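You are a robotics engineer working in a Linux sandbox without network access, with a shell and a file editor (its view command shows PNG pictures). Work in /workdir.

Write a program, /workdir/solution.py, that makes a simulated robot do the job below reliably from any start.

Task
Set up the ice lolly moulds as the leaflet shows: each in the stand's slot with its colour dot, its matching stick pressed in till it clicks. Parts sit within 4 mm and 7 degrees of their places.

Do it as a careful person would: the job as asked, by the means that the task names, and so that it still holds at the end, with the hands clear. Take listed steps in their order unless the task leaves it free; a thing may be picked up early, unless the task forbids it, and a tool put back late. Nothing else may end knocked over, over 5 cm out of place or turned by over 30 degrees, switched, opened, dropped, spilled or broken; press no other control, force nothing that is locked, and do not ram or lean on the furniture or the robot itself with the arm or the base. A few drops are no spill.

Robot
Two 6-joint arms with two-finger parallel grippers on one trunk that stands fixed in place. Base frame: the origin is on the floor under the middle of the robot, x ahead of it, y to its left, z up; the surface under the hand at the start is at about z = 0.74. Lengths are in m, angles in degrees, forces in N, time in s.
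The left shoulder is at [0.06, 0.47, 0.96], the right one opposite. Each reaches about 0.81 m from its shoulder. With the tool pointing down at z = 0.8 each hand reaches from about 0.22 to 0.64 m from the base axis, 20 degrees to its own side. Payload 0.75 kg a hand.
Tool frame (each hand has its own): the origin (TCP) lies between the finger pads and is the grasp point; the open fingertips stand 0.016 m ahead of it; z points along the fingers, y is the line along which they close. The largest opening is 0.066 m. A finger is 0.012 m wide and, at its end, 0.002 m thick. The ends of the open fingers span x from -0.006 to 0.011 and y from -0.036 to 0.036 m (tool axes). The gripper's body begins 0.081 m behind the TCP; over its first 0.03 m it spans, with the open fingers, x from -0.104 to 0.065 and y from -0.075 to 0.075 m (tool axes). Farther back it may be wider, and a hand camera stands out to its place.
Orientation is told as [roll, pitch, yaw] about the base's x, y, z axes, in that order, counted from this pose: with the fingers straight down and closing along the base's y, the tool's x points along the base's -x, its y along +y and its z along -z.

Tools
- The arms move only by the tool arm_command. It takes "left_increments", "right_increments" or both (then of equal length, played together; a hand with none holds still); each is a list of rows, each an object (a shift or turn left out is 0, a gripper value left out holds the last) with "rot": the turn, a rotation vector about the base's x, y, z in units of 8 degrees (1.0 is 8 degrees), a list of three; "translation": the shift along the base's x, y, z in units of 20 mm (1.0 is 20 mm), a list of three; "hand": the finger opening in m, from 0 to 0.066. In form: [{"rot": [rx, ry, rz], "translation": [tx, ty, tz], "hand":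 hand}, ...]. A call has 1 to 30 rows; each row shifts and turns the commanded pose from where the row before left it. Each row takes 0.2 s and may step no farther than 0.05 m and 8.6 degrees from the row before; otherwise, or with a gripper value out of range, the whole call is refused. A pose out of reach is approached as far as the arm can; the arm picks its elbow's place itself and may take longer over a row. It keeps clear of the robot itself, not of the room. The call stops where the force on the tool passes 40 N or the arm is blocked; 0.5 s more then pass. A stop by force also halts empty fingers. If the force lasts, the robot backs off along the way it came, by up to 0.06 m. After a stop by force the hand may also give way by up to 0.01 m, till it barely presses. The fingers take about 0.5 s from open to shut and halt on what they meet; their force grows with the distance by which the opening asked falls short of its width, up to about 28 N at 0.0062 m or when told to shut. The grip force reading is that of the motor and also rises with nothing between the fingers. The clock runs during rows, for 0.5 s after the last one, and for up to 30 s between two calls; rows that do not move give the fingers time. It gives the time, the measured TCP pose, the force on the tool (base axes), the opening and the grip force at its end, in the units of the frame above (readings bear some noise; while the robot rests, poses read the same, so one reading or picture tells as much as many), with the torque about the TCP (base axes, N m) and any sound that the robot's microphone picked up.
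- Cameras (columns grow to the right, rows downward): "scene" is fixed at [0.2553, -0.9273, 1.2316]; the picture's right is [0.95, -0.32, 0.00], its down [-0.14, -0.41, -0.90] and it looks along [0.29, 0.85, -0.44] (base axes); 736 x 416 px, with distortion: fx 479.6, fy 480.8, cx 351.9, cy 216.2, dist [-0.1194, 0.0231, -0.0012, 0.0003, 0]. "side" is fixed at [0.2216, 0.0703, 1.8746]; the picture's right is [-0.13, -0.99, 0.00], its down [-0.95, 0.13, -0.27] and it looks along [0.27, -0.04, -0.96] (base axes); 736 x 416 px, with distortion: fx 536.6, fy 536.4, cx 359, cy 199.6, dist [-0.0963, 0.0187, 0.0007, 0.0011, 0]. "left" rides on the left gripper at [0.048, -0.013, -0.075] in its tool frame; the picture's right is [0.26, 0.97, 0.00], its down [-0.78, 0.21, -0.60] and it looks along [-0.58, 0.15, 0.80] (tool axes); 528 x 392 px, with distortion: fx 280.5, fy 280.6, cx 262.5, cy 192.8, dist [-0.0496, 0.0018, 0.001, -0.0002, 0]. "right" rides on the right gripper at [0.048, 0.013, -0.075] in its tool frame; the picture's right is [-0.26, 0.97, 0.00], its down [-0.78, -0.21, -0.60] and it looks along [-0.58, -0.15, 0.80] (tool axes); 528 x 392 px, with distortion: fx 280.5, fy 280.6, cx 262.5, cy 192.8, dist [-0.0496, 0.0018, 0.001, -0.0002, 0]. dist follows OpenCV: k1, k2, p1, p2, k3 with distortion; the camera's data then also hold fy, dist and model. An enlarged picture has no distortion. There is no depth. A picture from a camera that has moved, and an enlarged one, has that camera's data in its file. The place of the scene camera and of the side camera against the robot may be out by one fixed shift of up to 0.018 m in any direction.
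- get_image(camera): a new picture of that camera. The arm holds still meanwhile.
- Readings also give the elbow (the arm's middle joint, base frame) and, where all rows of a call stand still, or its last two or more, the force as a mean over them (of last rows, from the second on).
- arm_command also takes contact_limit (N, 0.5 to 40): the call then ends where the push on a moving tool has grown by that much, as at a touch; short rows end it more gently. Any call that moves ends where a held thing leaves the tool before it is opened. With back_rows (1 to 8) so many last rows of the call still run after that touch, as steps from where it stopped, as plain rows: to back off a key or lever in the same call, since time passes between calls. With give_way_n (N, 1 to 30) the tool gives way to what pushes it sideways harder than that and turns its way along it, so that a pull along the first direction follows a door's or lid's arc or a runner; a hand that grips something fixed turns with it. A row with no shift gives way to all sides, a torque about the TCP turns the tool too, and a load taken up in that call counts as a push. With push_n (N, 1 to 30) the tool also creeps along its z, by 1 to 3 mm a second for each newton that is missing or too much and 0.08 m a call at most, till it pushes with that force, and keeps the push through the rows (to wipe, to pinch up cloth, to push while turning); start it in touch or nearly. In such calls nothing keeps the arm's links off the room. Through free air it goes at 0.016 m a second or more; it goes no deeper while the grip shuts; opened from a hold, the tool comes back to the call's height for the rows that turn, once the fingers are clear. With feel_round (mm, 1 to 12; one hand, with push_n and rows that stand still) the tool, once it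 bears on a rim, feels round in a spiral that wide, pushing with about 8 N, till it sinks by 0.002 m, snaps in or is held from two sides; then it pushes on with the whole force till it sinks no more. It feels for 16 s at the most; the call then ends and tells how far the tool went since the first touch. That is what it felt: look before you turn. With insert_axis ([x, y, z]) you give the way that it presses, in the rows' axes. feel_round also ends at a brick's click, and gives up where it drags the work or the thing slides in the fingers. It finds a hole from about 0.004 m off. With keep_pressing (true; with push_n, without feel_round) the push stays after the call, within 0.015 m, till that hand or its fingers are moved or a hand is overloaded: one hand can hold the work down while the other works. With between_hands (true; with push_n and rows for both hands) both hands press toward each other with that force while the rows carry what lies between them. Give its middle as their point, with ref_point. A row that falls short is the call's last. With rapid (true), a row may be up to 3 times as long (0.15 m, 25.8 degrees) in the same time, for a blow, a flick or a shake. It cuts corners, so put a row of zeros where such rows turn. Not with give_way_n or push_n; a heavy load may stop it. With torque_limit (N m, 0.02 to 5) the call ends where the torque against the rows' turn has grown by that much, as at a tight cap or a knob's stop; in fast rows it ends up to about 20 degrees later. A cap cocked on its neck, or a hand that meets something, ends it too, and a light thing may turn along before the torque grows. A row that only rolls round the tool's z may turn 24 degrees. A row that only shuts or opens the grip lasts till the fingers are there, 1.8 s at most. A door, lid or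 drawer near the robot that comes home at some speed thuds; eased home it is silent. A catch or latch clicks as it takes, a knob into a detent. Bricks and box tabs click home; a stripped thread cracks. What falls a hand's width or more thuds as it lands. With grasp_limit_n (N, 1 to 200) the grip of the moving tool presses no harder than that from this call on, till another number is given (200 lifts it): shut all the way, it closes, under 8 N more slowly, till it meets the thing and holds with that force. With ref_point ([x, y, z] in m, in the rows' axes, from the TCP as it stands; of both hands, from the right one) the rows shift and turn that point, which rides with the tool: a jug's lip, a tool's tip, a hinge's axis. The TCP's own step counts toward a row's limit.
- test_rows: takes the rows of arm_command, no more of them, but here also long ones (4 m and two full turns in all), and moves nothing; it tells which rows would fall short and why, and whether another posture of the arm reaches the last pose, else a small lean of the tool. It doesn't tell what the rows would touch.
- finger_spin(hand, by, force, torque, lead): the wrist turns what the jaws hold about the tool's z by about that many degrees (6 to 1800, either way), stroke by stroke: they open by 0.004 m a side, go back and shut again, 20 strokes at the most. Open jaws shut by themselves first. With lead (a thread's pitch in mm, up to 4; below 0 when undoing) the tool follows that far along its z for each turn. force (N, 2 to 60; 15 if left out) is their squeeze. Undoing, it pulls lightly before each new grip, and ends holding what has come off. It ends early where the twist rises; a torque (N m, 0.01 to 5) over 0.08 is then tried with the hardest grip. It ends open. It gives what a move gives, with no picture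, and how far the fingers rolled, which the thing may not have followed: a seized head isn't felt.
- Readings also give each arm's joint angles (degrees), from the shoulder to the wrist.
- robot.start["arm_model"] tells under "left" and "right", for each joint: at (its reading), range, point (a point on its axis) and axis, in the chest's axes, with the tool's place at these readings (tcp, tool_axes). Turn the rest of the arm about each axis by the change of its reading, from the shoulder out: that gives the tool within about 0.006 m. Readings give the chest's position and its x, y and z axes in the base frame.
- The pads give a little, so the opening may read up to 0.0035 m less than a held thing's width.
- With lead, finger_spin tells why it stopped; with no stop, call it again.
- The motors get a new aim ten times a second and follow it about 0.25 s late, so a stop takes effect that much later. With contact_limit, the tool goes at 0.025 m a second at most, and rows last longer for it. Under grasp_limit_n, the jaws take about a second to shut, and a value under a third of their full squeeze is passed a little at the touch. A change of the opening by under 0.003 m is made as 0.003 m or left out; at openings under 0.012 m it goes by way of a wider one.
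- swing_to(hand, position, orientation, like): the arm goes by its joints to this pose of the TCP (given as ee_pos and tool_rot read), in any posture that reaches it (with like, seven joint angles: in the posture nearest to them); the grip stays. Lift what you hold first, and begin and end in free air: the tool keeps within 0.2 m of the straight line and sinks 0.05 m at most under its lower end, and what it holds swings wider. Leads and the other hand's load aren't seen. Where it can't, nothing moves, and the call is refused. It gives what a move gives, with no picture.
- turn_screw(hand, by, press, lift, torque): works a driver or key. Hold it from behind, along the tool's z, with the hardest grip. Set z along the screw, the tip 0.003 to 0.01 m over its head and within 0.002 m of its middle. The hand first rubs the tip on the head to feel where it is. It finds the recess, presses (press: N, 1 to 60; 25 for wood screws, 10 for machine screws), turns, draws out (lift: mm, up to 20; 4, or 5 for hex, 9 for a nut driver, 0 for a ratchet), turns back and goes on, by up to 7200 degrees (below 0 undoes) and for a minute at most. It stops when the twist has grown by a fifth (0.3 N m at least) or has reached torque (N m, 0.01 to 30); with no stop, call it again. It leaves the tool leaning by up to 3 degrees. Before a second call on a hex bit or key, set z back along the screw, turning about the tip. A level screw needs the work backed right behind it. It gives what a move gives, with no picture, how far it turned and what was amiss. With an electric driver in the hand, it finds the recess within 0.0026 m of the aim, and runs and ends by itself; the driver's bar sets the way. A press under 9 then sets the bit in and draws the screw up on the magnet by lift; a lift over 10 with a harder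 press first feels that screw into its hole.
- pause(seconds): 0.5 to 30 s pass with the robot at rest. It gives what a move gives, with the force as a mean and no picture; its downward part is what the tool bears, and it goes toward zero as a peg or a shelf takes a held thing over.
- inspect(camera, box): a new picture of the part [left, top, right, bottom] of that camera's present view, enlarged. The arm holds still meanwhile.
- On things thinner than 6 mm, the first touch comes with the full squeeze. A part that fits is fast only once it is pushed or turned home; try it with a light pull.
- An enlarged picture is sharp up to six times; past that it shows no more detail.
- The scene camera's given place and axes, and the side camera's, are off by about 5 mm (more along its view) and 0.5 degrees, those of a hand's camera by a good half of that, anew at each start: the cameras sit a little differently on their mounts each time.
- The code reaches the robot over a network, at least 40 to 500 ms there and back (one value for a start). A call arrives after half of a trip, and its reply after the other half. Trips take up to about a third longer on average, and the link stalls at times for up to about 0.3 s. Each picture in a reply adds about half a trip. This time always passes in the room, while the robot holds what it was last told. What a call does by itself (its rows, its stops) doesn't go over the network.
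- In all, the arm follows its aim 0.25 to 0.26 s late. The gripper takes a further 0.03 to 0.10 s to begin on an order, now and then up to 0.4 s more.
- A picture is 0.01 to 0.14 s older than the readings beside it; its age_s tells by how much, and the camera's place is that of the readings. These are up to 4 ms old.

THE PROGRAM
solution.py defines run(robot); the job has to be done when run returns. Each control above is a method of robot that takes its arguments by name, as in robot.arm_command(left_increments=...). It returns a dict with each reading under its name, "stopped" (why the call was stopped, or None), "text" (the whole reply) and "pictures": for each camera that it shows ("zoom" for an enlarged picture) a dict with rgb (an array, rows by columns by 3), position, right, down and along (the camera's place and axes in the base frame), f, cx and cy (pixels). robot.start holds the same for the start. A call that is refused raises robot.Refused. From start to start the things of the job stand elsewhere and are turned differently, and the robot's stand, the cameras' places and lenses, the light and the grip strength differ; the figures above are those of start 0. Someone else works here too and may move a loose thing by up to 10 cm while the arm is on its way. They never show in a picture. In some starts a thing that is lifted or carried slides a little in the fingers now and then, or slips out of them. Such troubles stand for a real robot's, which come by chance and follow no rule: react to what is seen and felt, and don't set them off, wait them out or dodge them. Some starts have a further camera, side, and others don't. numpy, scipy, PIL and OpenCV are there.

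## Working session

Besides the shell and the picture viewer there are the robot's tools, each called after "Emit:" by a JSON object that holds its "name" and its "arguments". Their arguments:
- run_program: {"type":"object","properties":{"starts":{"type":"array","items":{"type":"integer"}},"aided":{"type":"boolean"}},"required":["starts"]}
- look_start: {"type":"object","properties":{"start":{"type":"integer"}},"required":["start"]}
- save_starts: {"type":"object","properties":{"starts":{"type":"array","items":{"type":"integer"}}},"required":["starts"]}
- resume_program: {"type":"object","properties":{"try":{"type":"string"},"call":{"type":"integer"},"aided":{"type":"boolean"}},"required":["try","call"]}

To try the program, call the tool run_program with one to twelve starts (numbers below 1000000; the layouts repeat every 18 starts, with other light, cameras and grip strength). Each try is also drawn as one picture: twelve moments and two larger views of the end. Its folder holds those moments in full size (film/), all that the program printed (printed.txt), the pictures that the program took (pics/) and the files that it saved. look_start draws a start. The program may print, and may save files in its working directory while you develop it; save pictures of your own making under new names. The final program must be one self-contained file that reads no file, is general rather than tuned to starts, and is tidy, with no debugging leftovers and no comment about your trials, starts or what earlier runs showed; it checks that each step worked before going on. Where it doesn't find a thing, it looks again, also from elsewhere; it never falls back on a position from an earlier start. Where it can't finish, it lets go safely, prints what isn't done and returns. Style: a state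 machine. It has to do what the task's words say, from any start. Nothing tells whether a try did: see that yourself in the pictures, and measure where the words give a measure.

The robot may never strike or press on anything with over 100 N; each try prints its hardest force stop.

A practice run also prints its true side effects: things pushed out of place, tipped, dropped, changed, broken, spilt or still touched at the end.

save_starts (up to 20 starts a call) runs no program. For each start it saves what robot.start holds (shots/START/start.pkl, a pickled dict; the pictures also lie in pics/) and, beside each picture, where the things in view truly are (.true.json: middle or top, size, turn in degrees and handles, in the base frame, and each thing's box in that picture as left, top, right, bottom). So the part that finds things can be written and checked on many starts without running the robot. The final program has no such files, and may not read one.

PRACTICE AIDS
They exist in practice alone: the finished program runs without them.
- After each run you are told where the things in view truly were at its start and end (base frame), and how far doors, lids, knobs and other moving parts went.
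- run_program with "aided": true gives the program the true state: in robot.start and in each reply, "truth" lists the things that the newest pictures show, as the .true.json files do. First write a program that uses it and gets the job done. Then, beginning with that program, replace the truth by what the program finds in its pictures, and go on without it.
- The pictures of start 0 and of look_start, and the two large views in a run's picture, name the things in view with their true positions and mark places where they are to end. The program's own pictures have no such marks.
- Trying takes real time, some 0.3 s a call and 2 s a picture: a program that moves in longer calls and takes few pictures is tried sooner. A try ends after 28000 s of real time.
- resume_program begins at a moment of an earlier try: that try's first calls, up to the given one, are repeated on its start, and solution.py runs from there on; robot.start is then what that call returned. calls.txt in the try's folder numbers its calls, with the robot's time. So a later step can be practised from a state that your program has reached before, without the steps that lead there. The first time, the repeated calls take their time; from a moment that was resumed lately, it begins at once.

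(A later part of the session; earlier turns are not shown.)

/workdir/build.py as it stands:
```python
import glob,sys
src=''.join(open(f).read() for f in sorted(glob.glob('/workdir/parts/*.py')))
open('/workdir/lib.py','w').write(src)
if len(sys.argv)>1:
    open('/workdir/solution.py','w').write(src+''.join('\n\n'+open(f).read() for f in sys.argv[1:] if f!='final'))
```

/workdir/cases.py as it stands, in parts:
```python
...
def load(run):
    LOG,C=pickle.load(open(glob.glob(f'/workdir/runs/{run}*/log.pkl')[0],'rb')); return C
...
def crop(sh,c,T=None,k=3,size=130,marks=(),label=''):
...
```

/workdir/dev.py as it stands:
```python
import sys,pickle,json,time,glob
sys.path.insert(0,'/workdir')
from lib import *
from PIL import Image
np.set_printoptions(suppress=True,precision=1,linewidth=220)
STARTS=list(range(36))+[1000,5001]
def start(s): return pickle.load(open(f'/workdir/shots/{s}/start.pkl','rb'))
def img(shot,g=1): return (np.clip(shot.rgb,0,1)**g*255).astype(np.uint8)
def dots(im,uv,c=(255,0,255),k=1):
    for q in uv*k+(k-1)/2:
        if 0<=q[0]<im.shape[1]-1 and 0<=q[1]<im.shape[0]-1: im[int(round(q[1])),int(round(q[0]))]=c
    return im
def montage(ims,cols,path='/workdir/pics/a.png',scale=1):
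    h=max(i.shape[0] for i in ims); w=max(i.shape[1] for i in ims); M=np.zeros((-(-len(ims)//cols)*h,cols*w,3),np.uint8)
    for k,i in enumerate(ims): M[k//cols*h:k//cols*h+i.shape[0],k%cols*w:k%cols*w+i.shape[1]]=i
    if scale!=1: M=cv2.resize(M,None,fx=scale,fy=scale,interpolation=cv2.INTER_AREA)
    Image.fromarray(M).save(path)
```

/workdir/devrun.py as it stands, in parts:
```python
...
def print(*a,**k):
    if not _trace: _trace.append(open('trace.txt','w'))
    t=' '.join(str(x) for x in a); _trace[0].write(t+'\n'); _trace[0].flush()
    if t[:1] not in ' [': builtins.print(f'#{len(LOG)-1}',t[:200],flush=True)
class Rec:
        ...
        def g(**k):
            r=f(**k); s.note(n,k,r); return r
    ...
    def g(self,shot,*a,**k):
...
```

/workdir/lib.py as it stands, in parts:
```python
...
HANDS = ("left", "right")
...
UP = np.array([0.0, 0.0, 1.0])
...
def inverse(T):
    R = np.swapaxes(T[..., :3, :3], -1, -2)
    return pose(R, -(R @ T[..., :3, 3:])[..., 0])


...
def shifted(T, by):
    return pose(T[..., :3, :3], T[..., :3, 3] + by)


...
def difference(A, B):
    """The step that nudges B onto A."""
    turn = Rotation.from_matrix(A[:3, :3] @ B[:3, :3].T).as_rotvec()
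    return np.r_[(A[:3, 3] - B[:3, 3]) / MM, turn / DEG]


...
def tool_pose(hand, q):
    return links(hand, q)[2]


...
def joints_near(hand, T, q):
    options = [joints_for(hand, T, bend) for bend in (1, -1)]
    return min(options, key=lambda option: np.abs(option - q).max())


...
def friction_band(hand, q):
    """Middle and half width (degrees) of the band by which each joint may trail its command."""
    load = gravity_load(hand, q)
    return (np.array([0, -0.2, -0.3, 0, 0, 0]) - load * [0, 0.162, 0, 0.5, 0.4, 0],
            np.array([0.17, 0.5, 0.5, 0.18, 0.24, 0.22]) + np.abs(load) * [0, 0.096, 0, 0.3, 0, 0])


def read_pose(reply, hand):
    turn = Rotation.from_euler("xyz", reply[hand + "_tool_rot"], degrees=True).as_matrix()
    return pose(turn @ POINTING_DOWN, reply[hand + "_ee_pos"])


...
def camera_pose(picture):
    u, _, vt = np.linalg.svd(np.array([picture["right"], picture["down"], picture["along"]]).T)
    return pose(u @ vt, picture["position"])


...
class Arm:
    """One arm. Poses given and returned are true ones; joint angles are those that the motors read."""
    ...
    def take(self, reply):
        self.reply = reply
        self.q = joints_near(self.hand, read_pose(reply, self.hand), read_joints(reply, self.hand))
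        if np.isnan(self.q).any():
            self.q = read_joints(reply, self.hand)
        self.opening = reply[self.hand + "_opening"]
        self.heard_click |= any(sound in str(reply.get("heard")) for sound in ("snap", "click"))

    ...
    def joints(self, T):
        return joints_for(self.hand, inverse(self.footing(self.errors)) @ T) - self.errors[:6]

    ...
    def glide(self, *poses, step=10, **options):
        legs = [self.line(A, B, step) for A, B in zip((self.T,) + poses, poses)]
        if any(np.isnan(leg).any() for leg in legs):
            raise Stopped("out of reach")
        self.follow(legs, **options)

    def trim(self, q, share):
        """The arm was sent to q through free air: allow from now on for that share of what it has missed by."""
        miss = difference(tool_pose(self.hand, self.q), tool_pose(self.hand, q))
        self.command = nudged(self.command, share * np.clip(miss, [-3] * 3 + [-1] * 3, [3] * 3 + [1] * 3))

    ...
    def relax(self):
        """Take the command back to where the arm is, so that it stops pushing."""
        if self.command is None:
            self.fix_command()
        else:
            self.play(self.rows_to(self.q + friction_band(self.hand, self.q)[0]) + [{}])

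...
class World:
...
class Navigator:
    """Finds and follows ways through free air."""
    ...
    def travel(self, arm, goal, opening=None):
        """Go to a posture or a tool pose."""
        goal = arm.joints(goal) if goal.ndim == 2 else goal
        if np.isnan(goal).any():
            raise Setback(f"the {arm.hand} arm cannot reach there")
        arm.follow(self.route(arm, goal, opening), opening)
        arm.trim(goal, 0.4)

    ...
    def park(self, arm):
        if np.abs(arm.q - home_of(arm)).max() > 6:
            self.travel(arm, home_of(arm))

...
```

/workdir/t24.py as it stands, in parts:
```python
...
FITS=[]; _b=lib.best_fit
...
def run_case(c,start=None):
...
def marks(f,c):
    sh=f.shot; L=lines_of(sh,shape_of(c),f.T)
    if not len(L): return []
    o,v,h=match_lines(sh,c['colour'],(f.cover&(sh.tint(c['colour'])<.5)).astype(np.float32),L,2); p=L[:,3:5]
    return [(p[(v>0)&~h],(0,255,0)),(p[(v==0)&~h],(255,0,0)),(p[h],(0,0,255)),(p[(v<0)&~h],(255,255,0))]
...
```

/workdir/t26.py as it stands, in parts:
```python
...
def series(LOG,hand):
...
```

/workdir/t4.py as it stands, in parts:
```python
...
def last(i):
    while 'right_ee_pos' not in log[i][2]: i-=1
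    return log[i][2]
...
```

```bash
cd /workdir; sed -n '218,250p' runs/023_start2/trace.txt | cut -c1-150; python - <<'E'
import pickle,numpy as np
from dev import *
LOG,C=pickle.load(open('/workdir/runs/023_start2/log.pkl','rb'))
for i in range(310,334):
    n,k,r=LOG[i]; g=[t for t in r.get('truth',[]) if t['name']=='green lolly stick']
    print(i,n,[x[0] for x in k if 'incr' in x] or k.get('camera'),r.get('left_ee_pos'),r.get('left_tool_rot'),r.get('left_contact_force'),r.get('right_ee_pos'),g and g[0]['tilt'])
ims=[LOG[i][2]['pictures'][LOG[i][1]['camera']]['rgb'] for i in range(312,330) if LOG[i][0]=='get_image']
print([i for i in range(312,330) if LOG[i][0]=='get_image'])
import inspect; print(inspect.signature(montage))
montage(ims,3)
E
```

```text
[299 418s] approach blue stick right blade c7.9 g4.8 w12 l105 wl24 gap9 [631, -109, 759] 98 141 true [628, -111, 759] 98 -49
     recognised #302 ok s0.88 n185 L298 fits2 [-0.6 -0.5  1.1  0.5 -0.5 -0.4] [-0.64]
[303 424s] grasp blue stick right blade c7.4 g4.8 w12 l105 wl25 gap9 [631, -110, 760] 98 136 true [628, -111, 759] 98 -49
     still_there #304 ok s0.86 n155 L248 fits1 [ 0.2 -0.1 -0.4 -0.1 -0.1  0.2] 
[309 429s] carry right o10.5 l107 F[7.3, 6.5, -2.7] [638, -102, 817] 96 65 true [635, -105, 819] 94 -40
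     seen_in_hand #310 NO s0.41 n52 L111 fits15  
     seen_in_hand #312 ok s0.35 n51 L99 fits15 [  4.8   2.9 -11.5   1.7   1.7  -1.6] 
[312 437s] hand_over right o10.4 l109 F[6.1, 2.0, 1.8] [357, -386, 1051] 89 -28 true [363, -385, 1045] 85 122
     seen_in_hand #314 ok s0.68 n63 L97 fits15 [ 0.2  0.3  0.2  0.4  0.3 -0.5] 
     seen_in_hand #316 NO s-0.03 n48 L157 fits15  
blue stick, hand_over: the taking hand does not see it
[316 447s] recover right o10.4 l109 F[-7.3, -8.3, 2.1] [310, 80, 874] 90 150 true [308, 93, 869] 88 -36
[317 449s] carry right o10.4 l109 F[-3.7, -4.2, 1.6] [310, 82, 874] 90 150 true [308, 93, 869] 88 -36
     seen_in_hand #318 ok s0.67 n60 L97 fits15 [ 0.1  0.3  0.2  0.8  0.3 -0.8] 
[318 451s] hand_over right o10.4 l109 F[-3.7, -4.2, 1.6] [310, 82, 875] 89 151 true [308, 94, 869] 88 -36
     seen_in_hand #321 ok s0.68 n70 L97 fits15 [ 0.3 -0.4 -0.3  1.   0.2  0.4] 
     seen_in_hand #323 ok s-0.01 n51 L160 fits15 [-7.9 -3.5 11.1 18.4 -4.7 -5.4] 
     seen_in_hand #325 ok s0.94 n175 L204 fits1 [ 0.4 -0.8  0.4  0.1 -0.3 -0. ] 
[330 473s] carry left o8.8 l10 F[-0.2, 0.8, -0.7] [311, 91, 863] 89 144 true [308, 90, 863] 89 -37
     seen_in_hand #331 ok s0.97 n147 L151 fits1 [-1.   0.5 -0.5 -0.4 -0.4  0. ] 
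[331 474s] aim left o8.8 l9 F[-0.2, 0.8, -0.7] [311, 90, 863] 88 143 true [308, 90, 863] 89 -37
     stand_seen #334 ok s0.00 n86 L0 fits1 [ 0.7 -2.2  0.3  0.1  0.1 -0.2] 
     seen_in_hand #334 ok s0.97 n137 L140 fits1 [-0.2  0.  -0.5 -0.  -1.3  0.3] 
     seen_in_slot #334 ok s0.99 n199 L363 fits1 [ 0.3 -0.2  0.6 -0.1  0.2 -0.1] 
[335 484s] insert left o8.8 l8 F[-10.9, 11.3, -2.3] [496, 74, 876] 0 90 true [494, 72, 875] 3 -91
     seen_in_hand #336 ok s0.98 n136 L139 fits1 [ 0.1 -0.  -0.   0.   0.1  0.3] 
        337 insert true rel [ 1.  -1.  59.5] tilt 3/0 est rel [ 0.9 -0.4 60. ] F[12.8, -12.0, 1.0]
        338 insert true rel [ 0.   0.  10.5] tilt 3/0 est rel [-0.2  0.3 11.2] F[2.1, -2.3, 2.4]
        339 settle true rel [-1.  -1.  11.5] tilt 3/0 est rel [-0.6 -0.  11.7] F[8.7, -9.3, -2.6]
        340 insert true rel [0.  0.  1.5] tilt 3/0 est rel [-0.2  0.2  2.7] F[-1.6, 0.6, 3.8]
[340 490s] press left o8.8 l8 F[-1.6, 0.6, 3.8] [497, 75, 820] 0 89 true [495, 74, 819] 3 -91
        341 press true rel [0.  0.  1.5] tilt 3/0 est rel [0.6 0.1 1.8] F[-9.1, 8.6, 6.7]
     ! 342 snap None
310 get_image right None None None None 0
311 arm_command ['r'] [0.3288, 0.4007, 1.0491] [2.9, -19.8, -24.1] [2.0, -0.8, -0.4] [0.3243, -0.3986, 1.0498] 0
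312 get_image right None None None None 0
313 arm_command ['r'] [0.3286, 0.4007, 1.0494] [2.9, -19.9, -24.1] [2.3, -0.3, 1.1] [0.3016, 0.05, 0.8806] 0
314 get_image right None None None None 0
315 arm_command ['l'] [0.351, 0.1817, 0.8821] [-71.9, 55.7, -11.9] [-6.6, 2.5, 3.3] [0.3021, 0.0508, 0.8808] 0
316 get_image left None None None None 0
317 pause None [0.3513, 0.1814, 0.8823] [-71.9, 55.6, -12.0] [-4.5, 1.0, 2.5] [0.3021, 0.0511, 0.8808] 0
318 get_image right None None None None 0
319 arm_command ['l'] [0.3293, 0.403, 1.0504] [2.8, -19.7, -24.1] [5.6, -2.7, 3.9] [0.3018, 0.0515, 0.8806] 0
320 arm_command ['r'] [0.3292, 0.4031, 1.0502] [2.8, -19.7, -24.1] [5.1, -2.1, 2.3] [0.3022, 0.0498, 0.8772] 0
321 get_image right None None None None 0
322 arm_command ['l'] [0.3535, 0.18, 0.8763] [-74.3, 56.1, -14.7] [-5.5, 1.5, 2.8] [0.3023, 0.0492, 0.8756] 0
323 get_image left None None None None 0
324 arm_command ['l'] [0.338, 0.1481, 0.8608] [-79.6, 37.3, -23.0] [-4.8, 2.9, 3.4] [0.3023, 0.049, 0.8745] 0
325 get_image left None None None None 0
326 arm_command ['l'] [0.3212, 0.1204, 0.8553] [-79.5, 37.3, -22.9] [1.7, 1.8, 2.4] [0.3023, 0.0489, 0.8741] 15
327 arm_command ['l'] [0.3204, 0.1188, 0.8572] [-79.2, 37.0, -23.3] [-1.7, 1.6, -3.9] [0.3025, 0.0486, 0.8741] 15
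328 arm_command ['l'] [0.3205, 0.1188, 0.8576] [-79.2, 36.9, -23.5] [-1.0, 2.1, -0.7] [0.3024, 0.0487, 0.8741] 15
329 arm_command ['r'] [0.3204, 0.1184, 0.858] [-79.3, 36.8, -23.6] [-0.4, 1.1, 0.4] [0.3023, 0.0484, 0.8735] 15
330 arm_command ['r'] [0.3203, 0.1179, 0.859] [-79.4, 36.6, -23.8] [-0.2, 0.8, -0.7] [0.3352, 0.0049, 0.8993] 15
331 get_image left None None None None 15
332 arm_command ['r'] [0.3207, 0.1173, 0.86] [-79.4, 36.4, -23.9] [0.4, -0.1, -3.9] [0.3247, -0.3984, 1.0499] 15
333 arm_command ['l'] [0.4724, 0.0336, 0.9459] [-18.6, -11.6, -4.1] [-6.9, 8.4, -1.7] [0.3243, -0.3987, 1.0494] 14
[312, 314, 316, 318, 321, 323, 325]
(ims, cols, path='/workdir/pics/a.png', scale=1)
```

View /workdir/pics/a.png

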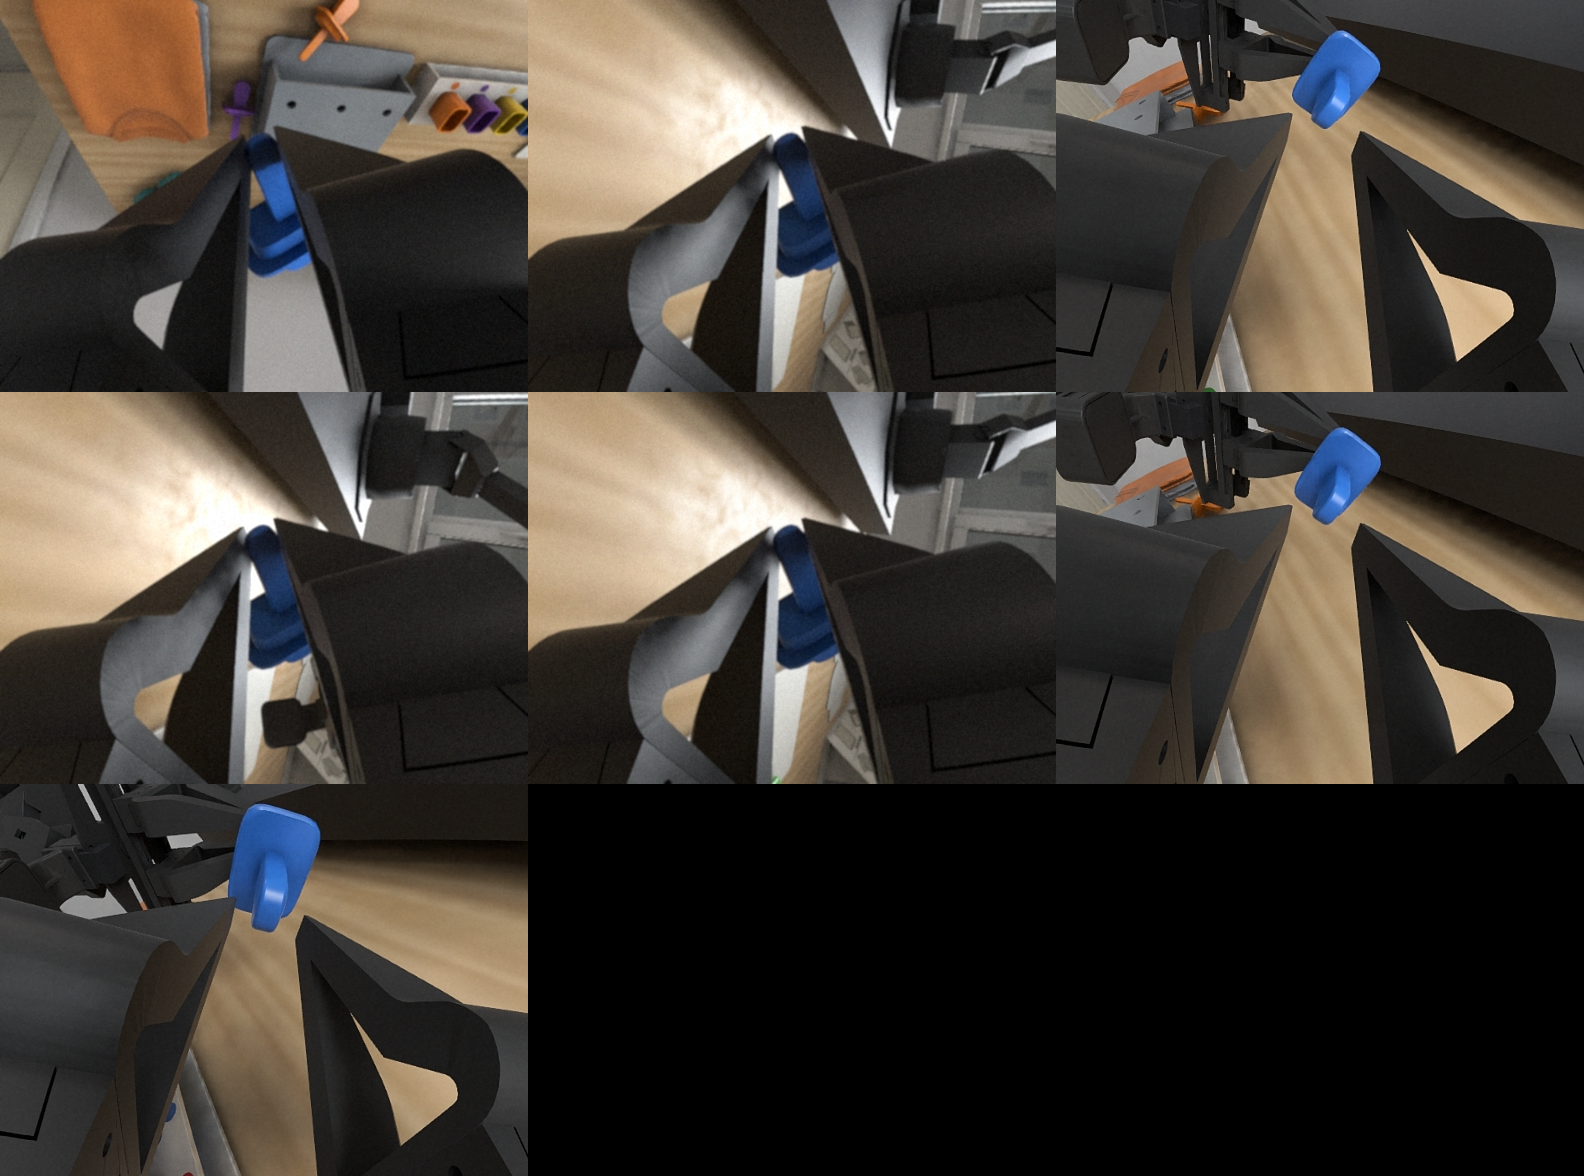

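```bash
cd /workdir; cat t24.py; cat cases.py
```

```text
from cases import *
import lib
from types import SimpleNamespace as NS
FITS=[]; _b=lib.best_fit
def b(*a,**k):
    f=_b(*a,**k); f.shot,f.cover=a[0],a[5]; FITS.append(f); return f
lib.best_fit=b
def run_case(c,start=None):
    sh=shot_of(c); sh.screens=[faces(apply(c['tool'],f)) for f in fingers(c['opening'])]
    sh.alike=grown(sh.silhouette(fingers(c['opening']),c['tool']),2)&(sh.value<.5)
    w=World(); w.stand,w.drainer,w.order=c['stand'],c['drainer'],c['order']; part=w.parts[c['kind'],c['colour']]; S=Scout(w,{},None); part.T=c['T'] if start is None else start
    if c['partner'] is not None: o=w.partner(part); o.T,o.seated=c['partner'],True
    FITS.clear(); sh.arm=NS(held=c['held'] and w.parts[c['held'][0],c['colour']],T=c['tool'],in_hand=c['held'] and inverse(c['tool'])@c['held'][1])
    if c['name']=='seen_in_hand':
        arm=NS(T=c['holder'],held=part,in_hand=inverse(c['holder'])@part.T)
        ok=S.seen_in_hand(sh,arm,*([] if np.allclose(c['holder'],c['tool']) else [([4]*3,[4]*3)])); T=arm.T@arm.in_hand
    else:
        ok=getattr(S,c['name'])(sh,part); T=part.T
    f=next((f for f in FITS if np.allclose(f.T,T)),FITS[0]); return ok,T,f
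def marks(f,c):
    sh=f.shot; L=lines_of(sh,shape_of(c),f.T)
    if not len(L): return []
    o,v,h=match_lines(sh,c['colour'],(f.cover&(sh.tint(c['colour'])<.5)).astype(np.float32),L,2); p=L[:,3:5]
    return [(p[(v>0)&~h],(0,255,0)),(p[(v==0)&~h],(255,0,0)),(p[h],(0,0,255)),(p[(v<0)&~h],(255,255,0))]
if __name__=='__main__':
    C=load(sys.argv[1]); sel=list(map(int,sys.argv[2:])); ims=[]; E={}; t0=time.time()
    for i,c in enumerate(C):
        if c['name']=='stand_seen' or c['picture'] is None or (sel and i not in sel): continue
        ok,T,f=run_case(c); t=c['truth']; st=c['true_stand']
        G=pose(about(2,st['yaw']),np.array(st['centre'])+[0,0,.022])@inverse(levelled(c['stand'],STAND_TOP)) if st else np.eye(4)
        e=((G@T)[:3,3]-t['centre'])*1e3; dt=np.arccos(T[2,2])/DEG-t['tilt']
        if ok: E.setdefault((c['name'],c['kind']),[]).append(np.r_[e,dt,f.score*100,f.length])
        if sel or not ok or f.score<.75 or np.linalg.norm(e)>6 or abs(dt)>4: print(i,c['name'],c['colour'][0]+c['kind'][0],ok,f's{f.score:.2f} L{f.length:.0f} n{len(FITS)}',e,f'{dt:.0f}')
        if sel: ims.append(crop(f.shot,c,T=f.T,marks=marks(f,c),label=f'{i} {f.score:.2f}'))
    if sel: montage(ims,4)
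    else:
        for k,v in E.items(): v=np.array(v); print(k,len(v),'mean',v.mean(0),'sd',v.std(0))
    print(time.time()-t0)
from dev import *
def load(run):
    LOG,C=pickle.load(open(glob.glob(f'/workdir/runs/{run}*/log.pkl')[0],'rb')); return C
def shot_of(c):
    sh=Shot(c['picture'],c['gains']); sh.T=c['cam']; sh.blind=np.unpackbits(c['blind'])[:sh.blind.size].reshape(sh.blind.shape)>0; return sh
def shape_of(c): return ('seated ' if c['name']=='seen_in_slot' else '')+c['kind']
def crop(sh,c,T=None,k=3,size=130,marks=(),label=''):
    T=c['T'] if T is None else T
    if c['name']=='seen_in_slot' and T is None: T=c['goal']
    px=sh.project(apply(T,np.vstack(SHAPES[shape_of(c)]))); px=np.clip(px,0,sh.size); m=(px.min(0)+px.max(0))/2; half=max((px.max(0)-px.min(0)).max()/2+12,40)
    z=size*k/2/half; A=np.array([[z,0,size*k/2-z*m[0]],[0,z,size*k/2-z*m[1]]])
    im=cv2.warpAffine(img(sh),A,(size*k,size*k),flags=cv2.INTER_CUBIC)
    for uv,col in marks:
        for q in uv@A[:,:2].T+A[:,2]: cv2.circle(im,tuple(np.round(q).astype(int).tolist()),1,col,-1)
    cv2.putText(im,label,(3,14),0,.45,(0,255,255),1); return im
```

```bash
cd /workdir; cat > t29.py <<'E'
from t24 import *
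C=load(sys.argv[1]); ims=[]
for call in map(int,sys.argv[2:]):
  for i,c in enumerate(C):
    if c['call']==call and c['name']!='stand_seen':
        ok,T,f=run_case(c); f0=FITS[0]
        print(i,call,c['name'],ok,[(round(float(g.score),2),int(g.length)) for g in FITS])
        ims+=[crop(f0.shot,c,T=f0.T,marks=marks(f0,c),label=f'{call} first {f0.score:.2f}')]
        if f is not f0: ims+=[crop(f.shot,c,T=f.T,marks=marks(f,c),label=f'{call} {f.score:.2f}')]
montage(ims,4)
E
python t29.py 023_start2 310 312 316
```

```text
80 310 seen_in_hand False [(0.41, 111), (0.16, 112), (0.14, 96), (0.5, 64), (0.41, 95), (0.1, 52), (0.46, 110), (0.51, 98), (0.49, 108), (0.02, 106), (0.1, 169), (0.31, 157), (-0.12, 66), (0.39, 126), (0.09, 150)]
81 312 seen_in_hand True [(0.35, 98), (0.17, 94), (0.1, 100), (0.56, 51), (0.56, 91), (0.47, 108), (0.14, 52), (0.76, 95), (0.61, 59), (-0.11, 120), (-0.01, 110), (0.4, 86), (0.61, 100), (-0.12, 78), (0.34, 118)]
83 316 seen_in_hand False [(-0.03, 156), (0.19, 179), (0.18, 207), (0.08, 177), (-0.01, 169), (-0.06, 207), (-0.22, 181), (-0.09, 197), (-0.08, 163), (-0.05, 178), (-0.17, 201), (-0.17, 164), (-0.09, 153), (-0.11, 193), (-0.39, 137)]
```

View /workdir/pics/a.png

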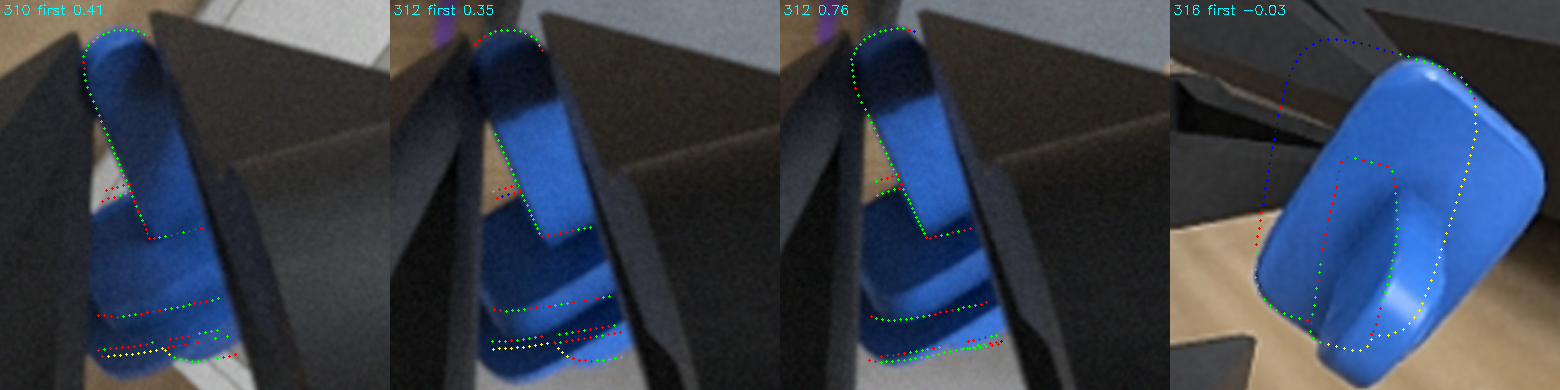

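```bash
cd /workdir; cat > t30.py <<'E'
from dev import *
np.set_printoptions(precision=2,suppress=True,linewidth=200,floatmode='fixed',sign=' ')
for d in sys.argv[1:]:
    LOG,_=pickle.load(open(d+'/log.pkl','rb'))
    for h in HANDS:
        out=[];prev=None
        for i,(n,k,r) in enumerate(LOG):
            if h+'_ee_pos' not in r: continue
            T=read_pose(r,h)
            moved=h+'_increments' in k and any('translation' in x for x in k[h+'_increments'])
            if prev is not None and prev[1] and not moved and n!='swing_to': out.append(np.r_[difference(T,prev[0]),r['t']-prev[2],i])
            prev=(T,moved,r['t'])
        out=np.array(out); print(d[-6:],h,len(out),'mean',out[:,:7].mean(0),'sd',out[:,:6].std(0),'max',np.abs(out[:,:3]).max(0))
E
python t30.py runs/023_start1 runs/023_start3
```

```text
start1 left 33 mean [-0.05  0.07 -0.11  0.01 -0.01  0.02  2.25] sd [ 0.64  0.52  0.64  0.11  0.17  0.11] max [ 2.00  1.70  2.00]
start1 right 25 mean [-0.07 -0.03 -0.18  0.04 -0.01 -0.02  3.11] sd [ 0.50  0.58  0.58  0.13  0.17  0.13] max [ 1.30  1.20  1.80]
start3 left 37 mean [-0.30  0.21 -0.29  0.01  0.04  0.02  2.68] sd [ 0.72  0.36  0.77  0.09  0.17  0.08] max [ 2.20  1.10  2.30]
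start3 right 40 mean [-0.07 -0.12 -0.10 -0.01  0.03 -0.01  2.77] sd [ 0.85  0.59  1.24  0.16  0.16  0.09] max [ 3.30  2.40  4.40]
```

```bash
cd /workdir; cat > t31.py <<'E'
from t26 import *
np.set_printoptions(precision=2,suppress=True,linewidth=200,floatmode='fixed',sign=' ')
import matplotlib
E
python t31.py 2>&1 | tail -1; cat > t31.py <<'E'
from t26 import *
np.set_printoptions(precision=2,suppress=True,linewidth=200,floatmode='fixed',sign=' ')
R=[]
for d in sys.argv[1:]:
    LOG,_=pickle.load(open(d+'/log.pkl','rb'))
    for h in HANDS:
        for x in series(LOG,h):
            if np.abs(x['qs'][-1]-x['qs'][0]).max()<1e-6 or not x['still']: continue
            i=x['i']; n,k,r=LOG[min(i+1,len(LOG)-1)]
            if n=='get_image' and k['camera']==h:
                mount=inverse(read_pose(LOG[0][2],h))@camera_pose(LOG[0][2]['pictures'][h])
                q2=joints_near(h,camera_pose(r['pictures'][h])@inverse(mount),x['q']); kind=0
            elif h+'_ee_pos' in r and not any('translation' in y for y in k.get(h+'_increments',[])) and n!='swing_to' and h+'_increments' not in k:
                q2=joints_near(h,read_pose(r,h),x['q']); kind=1
            else: continue
            m,hf=friction_band(h,x['q']); R.append(np.r_[kind,q2-x['q'],x['qs'][-1]-x['q']-m,hf,x['qs'][-1]-x['qs'][-4],r.get('t',x['t'])-x['t']])
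R=np.array(R); R=R[np.isfinite(R).all(1)]
for kind in (0,1):
    r=R[R[:,0]==kind]; print(kind,len(r),'dt',np.median(r[:,-1]))
    for j in range(6):
        s=np.sign(r[:,7+j]); c=r[:,1+j]*s; print('  j',j,'creep toward cmd: pct',np.percentile(c,[5,25,50,75,95]),'corr with excess',np.corrcoef(c,np.abs(r[:,7+j])/r[:,13+j])[0,1].round(2),'with last step',np.corrcoef(r[:,1+j],r[:,19+j])[0,1].round(2))
E
python t31.py runs/023_start1 runs/023_start3
```

```text
ModuleNotFoundError: No module named 'matplotlib'
0 337 dt 0.0
  j 0 creep toward cmd: pct [-0.13 -0.03  0.01  0.05  0.17] corr with excess 0.21 with last step 0.05
  j 1 creep toward cmd: pct [-0.29 -0.11 -0.01  0.08  0.26] corr with excess 0.11 with last step -0.14
  j 2 creep toward cmd: pct [-0.50 -0.13  0.00  0.19  0.58] corr with excess -0.0 with last step 0.03
  j 3 creep toward cmd: pct [-0.13 -0.02  0.03  0.08  0.25] corr with excess 0.26 with last step 0.19
  j 4 creep toward cmd: pct [-0.26 -0.08  0.02  0.12  0.28] corr with excess 0.05 with last step 0.06
  j 5 creep toward cmd: pct [-0.22 -0.06  0.03  0.10  0.29] corr with excess 0.19 with last step 0.02
1 44 dt 4.299999999999997
  j 0 creep toward cmd: pct [-0.07 -0.02  0.02  0.07  0.12] corr with excess 0.04 with last step 0.04
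  j 1 creep toward cmd: pct [-0.00  0.05  0.07  0.09  0.14] corr with excess 0.03 with last step 0.17
  j 2 creep toward cmd: pct [-0.17  0.07  0.13  0.17  0.23] corr with excess 0.09 with last step 0.18
  j 3 creep toward cmd: pct [-0.07 -0.02  0.00  0.04  0.15] corr with excess 0.21 with last step 0.19
  j 4 creep toward cmd: pct [-0.10 -0.02  0.03  0.07  0.15] corr with excess 0.06 with last step 0.5
  j 5 creep toward cmd: pct [-0.16 -0.07  0.01  0.08  0.18] corr with excess -0.1 with last step -0.21
```

```bash
cd /workdir; cat > t32.py <<'E'
from t26 import *
np.set_printoptions(precision=1,suppress=True,linewidth=200,floatmode='fixed',sign=' ')
for d in sys.argv[1:]:
    LOG,_=pickle.load(open(d+'/log.pkl','rb')); R=[]; Q=[]
    for h in HANDS:
        mount=inverse(read_pose(LOG[0][2],h))@camera_pose(LOG[0][2]['pictures'][h])
        for i in range(1,len(LOG)-2):
            (n,k,r),(n1,k1,r1),(n2,k2,r2)=LOG[i:i+3]
            if n=='arm_command' and h+'_increments' in k and n1=='get_image' and k1['camera']==h:
                A,B=read_pose(r,h),camera_pose(r1['pictures'][h])@inverse(mount)
                rows=k[h+'_increments']; last=[x for x in rows if 'translation' in x]
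                if last: Q.append(np.r_[np.linalg.norm(last[-1]['translation'])*20,np.linalg.norm(difference(B,A)[:3]),np.linalg.norm(difference(B,A)[3:])])
                if h+'_ee_pos' in r2 and h+'_increments' not in k2 and n2!='swing_to':
                    C=read_pose(r2,h); R.append(np.r_[difference(B,A),difference(C,B)])
                    if len(R)<7: print(i,h,'pic-reply',difference(B,A),'later-pic',difference(C,B), 'last row',np.array(last[-1]['translation'])*20)
    R=np.array(R); Q=np.array(Q); print(len(R),R.std(0))
    for lo,hi in ((0,5),(5,12),(12,25),(25,60)):
        q=Q[(Q[:,0]>=lo)&(Q[:,0]<hi)]; print(lo,hi,len(q),np.percentile(q[:,1],[50,90]) if len(q) else '')
print([k for k in LOG[5][2]],[k for k in LOG[4][2]][:5])
E
python t32.py runs/023_start1 runs/023_start3
```

```text
469 left pic-reply [ 0.1  0.2  0.4  0.0 -0.1  0.1] later-pic [ 0.0  0.4  0.0 -0.0  0.1  0.0] last row [ 3.2 10.7 -8.7]Traceback (most recent call last):
  File "/workdir/t32.py", line 15, in <module>
    if len(R)<7: print(i,h,'pic-reply',difference(B,A),'later-pic',difference(C,B), 'last row',np.array(last[-1]['translation'])*20)
                                                                                                        ~~~~^^^^
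IndexError: list index out of range
```

```bash
cd /workdir; sed -i "s/, 'last row',np.array(last\[-1\]\['translation'\])\*20)/)/" t32.py; python t32.py runs/023_start1 runs/023_start3
```

```text
469 left pic-reply [ 0.1  0.2  0.4  0.0 -0.1  0.1] later-pic [ 0.0  0.4  0.0 -0.0  0.1  0.0]
230 right pic-reply [-0.5 -0.5  0.2 -0.1  0.0  0.0] later-pic [-0.2  0.3 -1.8 -0.1  0.1 -0.0]
270 right pic-reply [-0.3 -0.7  0.4 -0.0  0.1 -0.1] later-pic [ 0.9  0.8 -0.4  0.2 -0.1  0.1]
309 right pic-reply [ 0.4 -0.4  0.0 -0.1  0.1  0.0] later-pic [-0.0  1.6  0.3  0.2 -0.1  0.0]
366 right pic-reply [-0.0 -0.7 -0.1 -0.1  0.0 -0.0] later-pic [-0.9  0.5 -1.0 -0.0  0.0 -0.0]
411 right pic-reply [-0.0 -1.0 -0.2 -0.0  0.1  0.0] later-pic [-0.3  0.1 -1.6 -0.1  0.1 -0.1]
6 [ 0.3  0.4  0.2  0.0  0.1  0.0  0.5  0.5  0.8  0.1  0.1  0.1]
0 5 11 [ 0.5  1.3]
5 12 37 [ 0.6  1.0]
12 25 30 [ 0.5  0.9]
25 60 49 [ 0.6  1.3]
685 left pic-reply [ 0.7 -0.3 -0.2  0.0 -0.1  0.0] later-pic [ 0.1 -0.2 -0.1  0.0 -0.0 -0.0]
769 left pic-reply [ 0.8 -0.3  0.1  0.1  0.1 -0.1] later-pic [-0.9  0.3  1.1 -0.2 -0.1 -0.0]
388 right pic-reply [ 1.2  0.8 -0.1 -0.0 -0.0  0.0] later-pic [-0.5 -0.6  1.3  0.1 -0.0  0.1]
445 right pic-reply [ 0.2  0.1  0.1 -0.1  0.0 -0.0] later-pic [-0.8  0.0 -1.0  0.0  0.0  0.0]
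465 right pic-reply [-0.4  0.2 -1.0  0.0 -0.1  0.0] later-pic [ 1.6  0.4  1.4  0.1 -0.0 -0.2]
507 right pic-reply [-1.2  0.6 -0.3  0.1 -0.0  0.0] later-pic [ 0.3 -1.0 -1.4 -0.2  0.3 -0.0]
9 [ 0.8  0.4  0.7  0.0  0.1  0.0  0.8  0.6  1.0  0.1  0.1  0.1]
0 5 18 [ 1.0  2.0]
5 12 42 [ 0.8  1.7]
12 25 55 [ 1.0  1.7]
25 60 96 [ 1.1  1.9]
['stopped', 'text', 'taken', 'truth', 'pictures'] ['stopped', 'text', 't', 'left_ee_pos', 'left_tool_rot']
```

```bash
cd /workdir; cat > exp10.py <<'E'
np.set_printoptions(precision=1,suppress=True,linewidth=200,floatmode='fixed',sign=' ')
def run(robot):
    arms={h:Arm(robot,h) for h in HANDS}; nav=Navigator(World(),arms); f=open('trace.txt','w')
    def P(*a): print(*a,file=f,flush=True)
    nav.park(arms['left']); a=arms['right']
    for q0 in ([39,50,46,7.6,81,-48],[30,25,80,0,80,20]):
        T=tool_pose('right',np.array(q0,float)); T=shifted(T,(0.90-T[2,3])*UP)
        for mode in ('stay','relax'):
            nav.travel(a,shifted(T,0.04*UP+[-.02,-.02,0])); a.glide(shifted(T,.03*UP)); a.glide(T); t0=a.reply['t']; q1=a.q.copy()
            P(mode,'arrive',difference(a.T,T))
            if mode=='relax': a.relax()
            for s in (.5,.5,1,2,4):
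                a.take(robot.pause(seconds=s)); P(f"   {a.reply['t']-t0:.1f}",difference(a.T,T),np.round((a.q-q1)*100).astype(int))
        rng=np.random.default_rng(1)
        for trial in range(5):
            nav.travel(a,shifted(T,0.05*UP+rng.uniform(-.04,.04,3)*[1,1,.3])); out=[]
            for hgt in (.035,.024,.014,.006,0,-.008):
                G=shifted(T,hgt*UP); a.glide(G); out.append(difference(a.T,G)[:3]); a.trim(a.joints(G),.7)
            P('staged',*out)
E
python build.py exp10.py
```

```text
(no output)
```

Emit:
{"name": "run_program", "arguments": {"starts": [3], "aided": true}}

```text
start 3: the program crashed; ended at 41 s after 20 calls; force stops 0; side effects: none; picture: runs/024_start3/film.png
truly, at the start (base frame, m): lolly stand middle [0.495, 0.05, 0.762], turned -90.0 degrees; red lolly mould middle [0.439, 0.535, 0.777], turned 100.0 degrees; orange lolly mould middle [0.371, 0.342, 0.754], turned -162.0 degrees; yellow lolly mould middle [0.623, 0.359, 0.785], turned 107.0 degrees; green lolly mould middle [0.576, 0.211, 0.777], turned 105.0 degrees; blue lolly mould middle [0.689, 0.5, 0.777], turned -170.0 degrees; purple lolly mould middle [0.382, 0.259, 0.754], turned 172.0 degrees; red lolly stick middle [0.439, -0.188, 0.768], turned -110.0 degrees; orange lolly stick middle [0.438, -0.39, 0.758], turned 91.0 degrees; yellow lolly stick middle [0.578, -0.048, 0.767], turned -3.0 degrees; green lolly stick middle [0.652, -0.276, 0.768], turned -149.0 degrees; blue lolly stick middle [0.459, -0.258, 0.768], turned 31.0 degrees; purple lolly stick middle [0.521, -0.359, 0.803], turned -29.0 degrees; square white board middle [0.545, 0.35, 0.744], turned -90.0 degrees
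truly, at the end (base frame, m): lolly stand middle [0.495, 0.05, 0.762], turned -90.0 degrees; red lolly mould middle [0.439, 0.535, 0.777], turned 100.0 degrees; orange lolly mould middle [0.371, 0.342, 0.754], turned -162.0 degrees; yellow lolly mould middle [0.623, 0.359, 0.785], turned 107.0 degrees; green lolly mould middle [0.576, 0.211, 0.777], turned 105.0 degrees; blue lolly mould middle [0.689, 0.5, 0.777], turned -170.0 degrees; purple lolly mould middle [0.382, 0.259, 0.754], turned 172.0 degrees; red lolly stick middle [0.439, -0.188, 0.768], turned -110.0 degrees; orange lolly stick middle [0.438, -0.39, 0.758], turned 91.0 degrees; yellow lolly stick middle [0.578, -0.048, 0.767], turned -3.0 degrees; green lolly stick middle [0.652, -0.276, 0.768], turned -149.0 degrees; blue lolly stick middle [0.459, -0.258, 0.768], turned 31.0 degrees; purple lolly stick middle [0.521, -0.359, 0.803], turned -29.0 degrees; grey drainer middle [0.545, -0.25, 0.771], turned -90.0 degrees; lolly leaflet middle [0.791, 0.073, 0.873], turned -89.0 degrees; square white board middle [0.545, 0.35, 0.744], turned -90.0 degrees
truly, parts that move: white cake box right side turns from 90 (shut) to 0 (open) degrees: -0 at the start, -0 to -0 on the way, -0 at the end; white cake box right front ear turns from 90 (shut) to 0 (open) degrees: -0 at the start, -0 to -0 on the way, -0 at the end
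Traceback (most recent call last):
  File "solution.py", line 2315, in run
    nav.travel(a,shifted(T,0.05*UP+rng.uniform(-.04,.04,3)*[1,1,.3])); out=[]
    ~~~~~~~~~~^^^^^^^^^^^^^^^^^^^^^^^^^^^^^^^^^^^^^^^^^^^^^^^^^^^^^^^
  File "solution.py", line 1655, in travel
    raise Setback(f"the {arm.hand} arm cannot reach there")
<run_path>.Setback: the right arm cannot reach there
```

```bash
cd /workdir; cat $(ls -d runs/* | tail -1)/trace.txt
```

```text
stay arrive [-0.8 -0.9 -4.2 -0.1  0.5 -0.1]
   1.2 [-1.0 -1.0 -4.7 -0.1  0.5 -0.1] [  0  -7  22   0 -16  -2]
   2.5 [-1.1 -1.2 -5.2 -0.2  0.6 -0.1] [ 0  4 11  0 -1 -2]
   4.2 [-1.3 -1.1 -5.8 -0.2  0.6 -0.1] [  2   2  26   0 -14  -1]
   6.9 [-1.4 -1.3 -6.7 -0.3  0.7 -0.1] [ 1 14 21 -1 -6 -2]
   11.6 [-1.8 -1.6 -7.8 -0.3  0.8 -0.1] [ -1   8  54   6 -25  -9]
relax arrive [-1.3  0.9 -1.6  0.1  0.2 -0.2]
   2.3 [-1.4  1.1 -2.0  0.2  0.2 -0.2] [  0  -6  20   8 -20  -3]
   3.6 [-1.5  1.1 -1.9  0.2  0.2 -0.2] [  0  -9  23   8 -21  -3]
   5.3 [-1.5  1.2 -1.7  0.2  0.2 -0.2] [  1  -7  16   7 -16  -1]
   8.0 [-1.6  1.3 -1.5  0.2  0.2 -0.1] [  2  -6  11   8 -10 -10]
   12.7 [-1.6  1.4 -1.2  0.2  0.2 -0.1] [ 3 -4  2  8 -3 -8]
```

```bash
cd /workdir; cat > exp10.py <<'E'
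np.set_printoptions(precision=1,suppress=True,linewidth=200,floatmode='fixed',sign=' ')
def run(robot):
    arms={h:Arm(robot,h) for h in HANDS}; nav=Navigator(World(),arms); f=open('trace.txt','w')
    def P(*a): print(*a,file=f,flush=True)
    nav.park(arms['left']); a=arms['right']
    for q0 in ([39,45,52,7.6,81,-48],[30,25,80,0,80,20]):
        T=tool_pose('right',np.array(q0,float)); T=shifted(T,(0.89-T[2,3])*UP); P(a.joints(T))
        for share in (0,.5,.9):
          rng=np.random.default_rng(1)
          for trial in range(4):
            nav.travel(a,shifted(T,0.045*UP+rng.uniform(-.04,.0,3)*[1,1,.3])); out=[]
            for hgt in (.03,.018,.008,0,-.008):
                G=shifted(T,hgt*UP); a.glide(G); out.append(difference(a.T,G)[:3]); a.trim(a.joints(G),share)
            P('staged',share,*out)
E
python build.py exp10.py
```

```text
(no output)
```

Emit:
{"name": "run_program", "arguments": {"starts": [3], "aided": true}}

```text
start 3: the program ran to its end; ended at 224 s after 147 calls; force stops 0; side effects: none; picture: runs/025_start3/film.png
truly, at the start (base frame, m): lolly stand middle [0.495, 0.05, 0.762], turned -90.0 degrees; red lolly mould middle [0.439, 0.535, 0.777], turned 100.0 degrees; orange lolly mould middle [0.371, 0.342, 0.754], turned -162.0 degrees; yellow lolly mould middle [0.623, 0.359, 0.785], turned 107.0 degrees; green lolly mould middle [0.576, 0.211, 0.777], turned 105.0 degrees; blue lolly mould middle [0.689, 0.5, 0.777], turned -170.0 degrees; purple lolly mould middle [0.382, 0.259, 0.754], turned 172.0 degrees; red lolly stick middle [0.439, -0.188, 0.768], turned -110.0 degrees; orange lolly stick middle [0.438, -0.39, 0.758], turned 91.0 degrees; yellow lolly stick middle [0.578, -0.048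, 0.767], turned -3.0 degrees; green lolly stick middle [0.652, -0.276, 0.768], turned -149.0 degrees; blue lolly stick middle [0.459, -0.258, 0.768], turned 31.0 degrees; purple lolly stick middle [0.521, -0.359, 0.803], turned -29.0 degrees; square white board middle [0.545, 0.35, 0.744], turned -90.0 degrees
truly, at the end (base frame, m): lolly stand middle [0.495, 0.05, 0.762], turned -90.0 degrees; red lolly mould middle [0.439, 0.535, 0.777], turned 100.0 degrees; orange lolly mould middle [0.371, 0.342, 0.754], turned -162.0 degrees; yellow lolly mould middle [0.623, 0.359, 0.785], turned 107.0 degrees; green lolly mould middle [0.576, 0.211, 0.777], turned 105.0 degrees; blue lolly mould middle [0.689, 0.5, 0.777], turned -170.0 degrees; purple lolly mould middle [0.382, 0.259, 0.754], turned 172.0 degrees; red lolly stick middle [0.439, -0.188, 0.768], turned -110.0 degrees; orange lolly stick middle [0.438, -0.39, 0.758], turned 91.0 degrees; yellow lolly stick middle [0.578, -0.048, 0.767], turned -3.0 degrees; green lolly stick middle [0.652, -0.276, 0.768], turned -149.0 degrees; blue lolly stick middle [0.459, -0.258, 0.768], turned 31.0 degrees; purple lolly stick middle [0.521, -0.359, 0.803], turned -29.0 degrees; grey drainer middle [0.545, -0.25, 0.771], turned -90.0 degrees; folded orange t-shirt middle [0.505, -0.525, 0.771], turned -89.0 degrees; folded grey t-shirt middle [0.515, -0.521, 0.75], turned -91.0 degrees
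truly, parts that move: white cake box right side turns from 90 (shut) to 0 (open) degrees: -0 at the start, -0 to -0 on the way, -0 at the end; white cake box right front ear turns from 90 (shut) to 0 (open) degrees: -0 at the start, -0 to -0 on the way, -0 at the end
```

```bash
cd /workdir; cat $(ls -d runs/* | tail -1)/trace.txt
```

```text
[ 39.0  45.2  52.7   7.6  80.2 -48.1]
staged 0 [-0.5 -0.6 -1.2] [-0.8 -0.3 -2.4] [ 0.5  0.3 -2.3] [ 0.0 -0.3  0.3] [-0.9 -1.8 -3.3]
staged 0 [-0.4 -1.2 -3.1] [-0.6 -0.5 -3.3] [ 0.2 -0.1 -1.9] [ 0.3 -0.6 -0.4] [-1.5 -0.8 -5.1]
staged 0 [ 0.7 -0.7 -2.5] [-0.1 -0.2  2.1] [ 0.9  0.4 -2.6] [-0.2  0.4  1.0] [-0.9 -1.1 -1.6]
staged 0 [-0.9 -0.8 -2.0] [-0.4  0.1 -3.1] [-0.6  0.0 -1.8] [ 1.1 -0.8  2.0] [ 0.0  0.5 -2.2]
staged 0.5 [ 0.7 -1.7 -2.0] [-1.3  0.7 -1.4] [ 0.0 -0.1 -1.0] [ 0.3 -0.3 -1.7] [-0.2  0.6  2.3]
staged 0.5 [ 0.5  0.1 -1.7] [ 0.0  0.9  1.5] [-0.5  0.4 -2.4] [-0.4  0.1 -0.7] [-0.2 -0.1 -0.3]
staged 0.5 [-0.1 -0.8 -1.2] [-1.2 -0.8  0.0] [ 0.7  0.1 -0.4] [ 1.1 -0.5  3.3] [-1.1 -0.7 -1.1]
staged 0.5 [-0.3 -1.4 -2.8] [-0.8 -1.0 -2.7] [-1.1 -0.3 -0.7] [ 0.3  0.3  0.4] [ 0.4 -0.1 -0.8]
staged 0.9 [ 2.2  0.0  0.0] [-0.1  0.4  2.3] [-0.5  0.3 -3.1] [-1.0 -0.6  0.5] [ 0.6  0.4  0.4]
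staged 0.9 [-1.2 -0.1 -1.7] [-1.6 -0.5 -2.0] [ 1.7  1.1  2.7] [ 0.9  1.0 -0.8] [ 0.0  0.0 -0.5]
staged 0.9 [-1.6  0.1 -2.4] [ 0.5 -0.7  0.9] [-0.7 -0.5  1.1] [-0.7 -0.9 -0.6] [ 0.8  0.5  2.0]
staged 0.9 [ 1.4  1.8 -2.0] [ 0.8  0.5  3.8] [-2.3 -1.2 -2.5] [ 1.7 -0.2 -0.1] [-0.6  0.4 -0.4]
[ 30.0  27.5  83.9   0.0  73.6  20.0]
staged 0 [-0.6 -0.1 -1.4] [-0.6  0.4 -0.3] [-1.4  0.5 -0.2] [-1.4 -0.2 -0.1] [-1.4 -0.9 -0.3]
staged 0 [-1.0  1.6 -2.7] [-0.5 -0.6 -1.7] [-0.1  0.3 -1.7] [ 0.2 -0.4 -1.9] [ 0.1  0.6 -1.8]
staged 0 [ 0.8  1.0 -1.4] [ 0.9  0.9 -1.6] [ 0.4  0.7 -2.2] [ 0.3  0.7 -1.3] [ 0.7  0.7 -1.6]
staged 0 [ 1.2 -2.0 -2.1] [ 0.0  0.7 -2.5] [ 0.2 -0.8 -2.2] [ 0.3  0.3 -1.7] [ 0.0  0.3 -3.0]
staged 0.5 [-0.7 -0.6 -1.9] [-1.1 -0.9 -1.0] [-1.0 -0.8  0.0] [-0.8 -0.6  0.5] [ 0.6  0.2  0.8]
staged 0.5 [ 0.5  1.1 -0.7] [ 0.2 -0.2 -0.7] [-0.5 -0.7 -0.6] [-1.7 -0.7 -1.8] [ 0.0 -0.6  0.4]
staged 0.5 [ 3.8  1.5 -0.3] [ 0.3 -0.1  0.7] [-0.6  0.2 -0.3] [ 0.1  0.3 -0.1] [ 0.0 -0.7  0.1]
staged 0.5 [-0.2 -1.8  0.5] [-0.4 -0.7  1.1] [-1.0  0.0 -0.6] [ 0.4  0.3  0.7] [ 0.3  0.5  0.0]
staged 0.9 [ 1.4 -0.8 -2.2] [-0.7 -0.8 -0.4] [-0.5 -2.0  0.0] [-0.2  0.7 -0.2] [ 1.1  1.2 -0.6]
staged 0.9 [-0.1 -0.5 -1.5] [-0.5  0.2  0.0] [-0.3  0.2 -0.3] [-0.1  0.3  0.7] [-0.5 -0.1  0.1]
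staged 0.9 [-0.6 -0.7 -0.8] [ 1.7  1.7  0.3] [ 0.4 -0.6  0.1] [ 0.5  0.4  0.2] [-0.3 -2.0 -2.1]
staged 0.9 [-1.5 -0.1 -0.3] [ 0.4  0.0  0.7] [ 0.2  1.1 -1.0] [-0.2  0.0 -1.1] [ 0.1  0.0  1.2]
```

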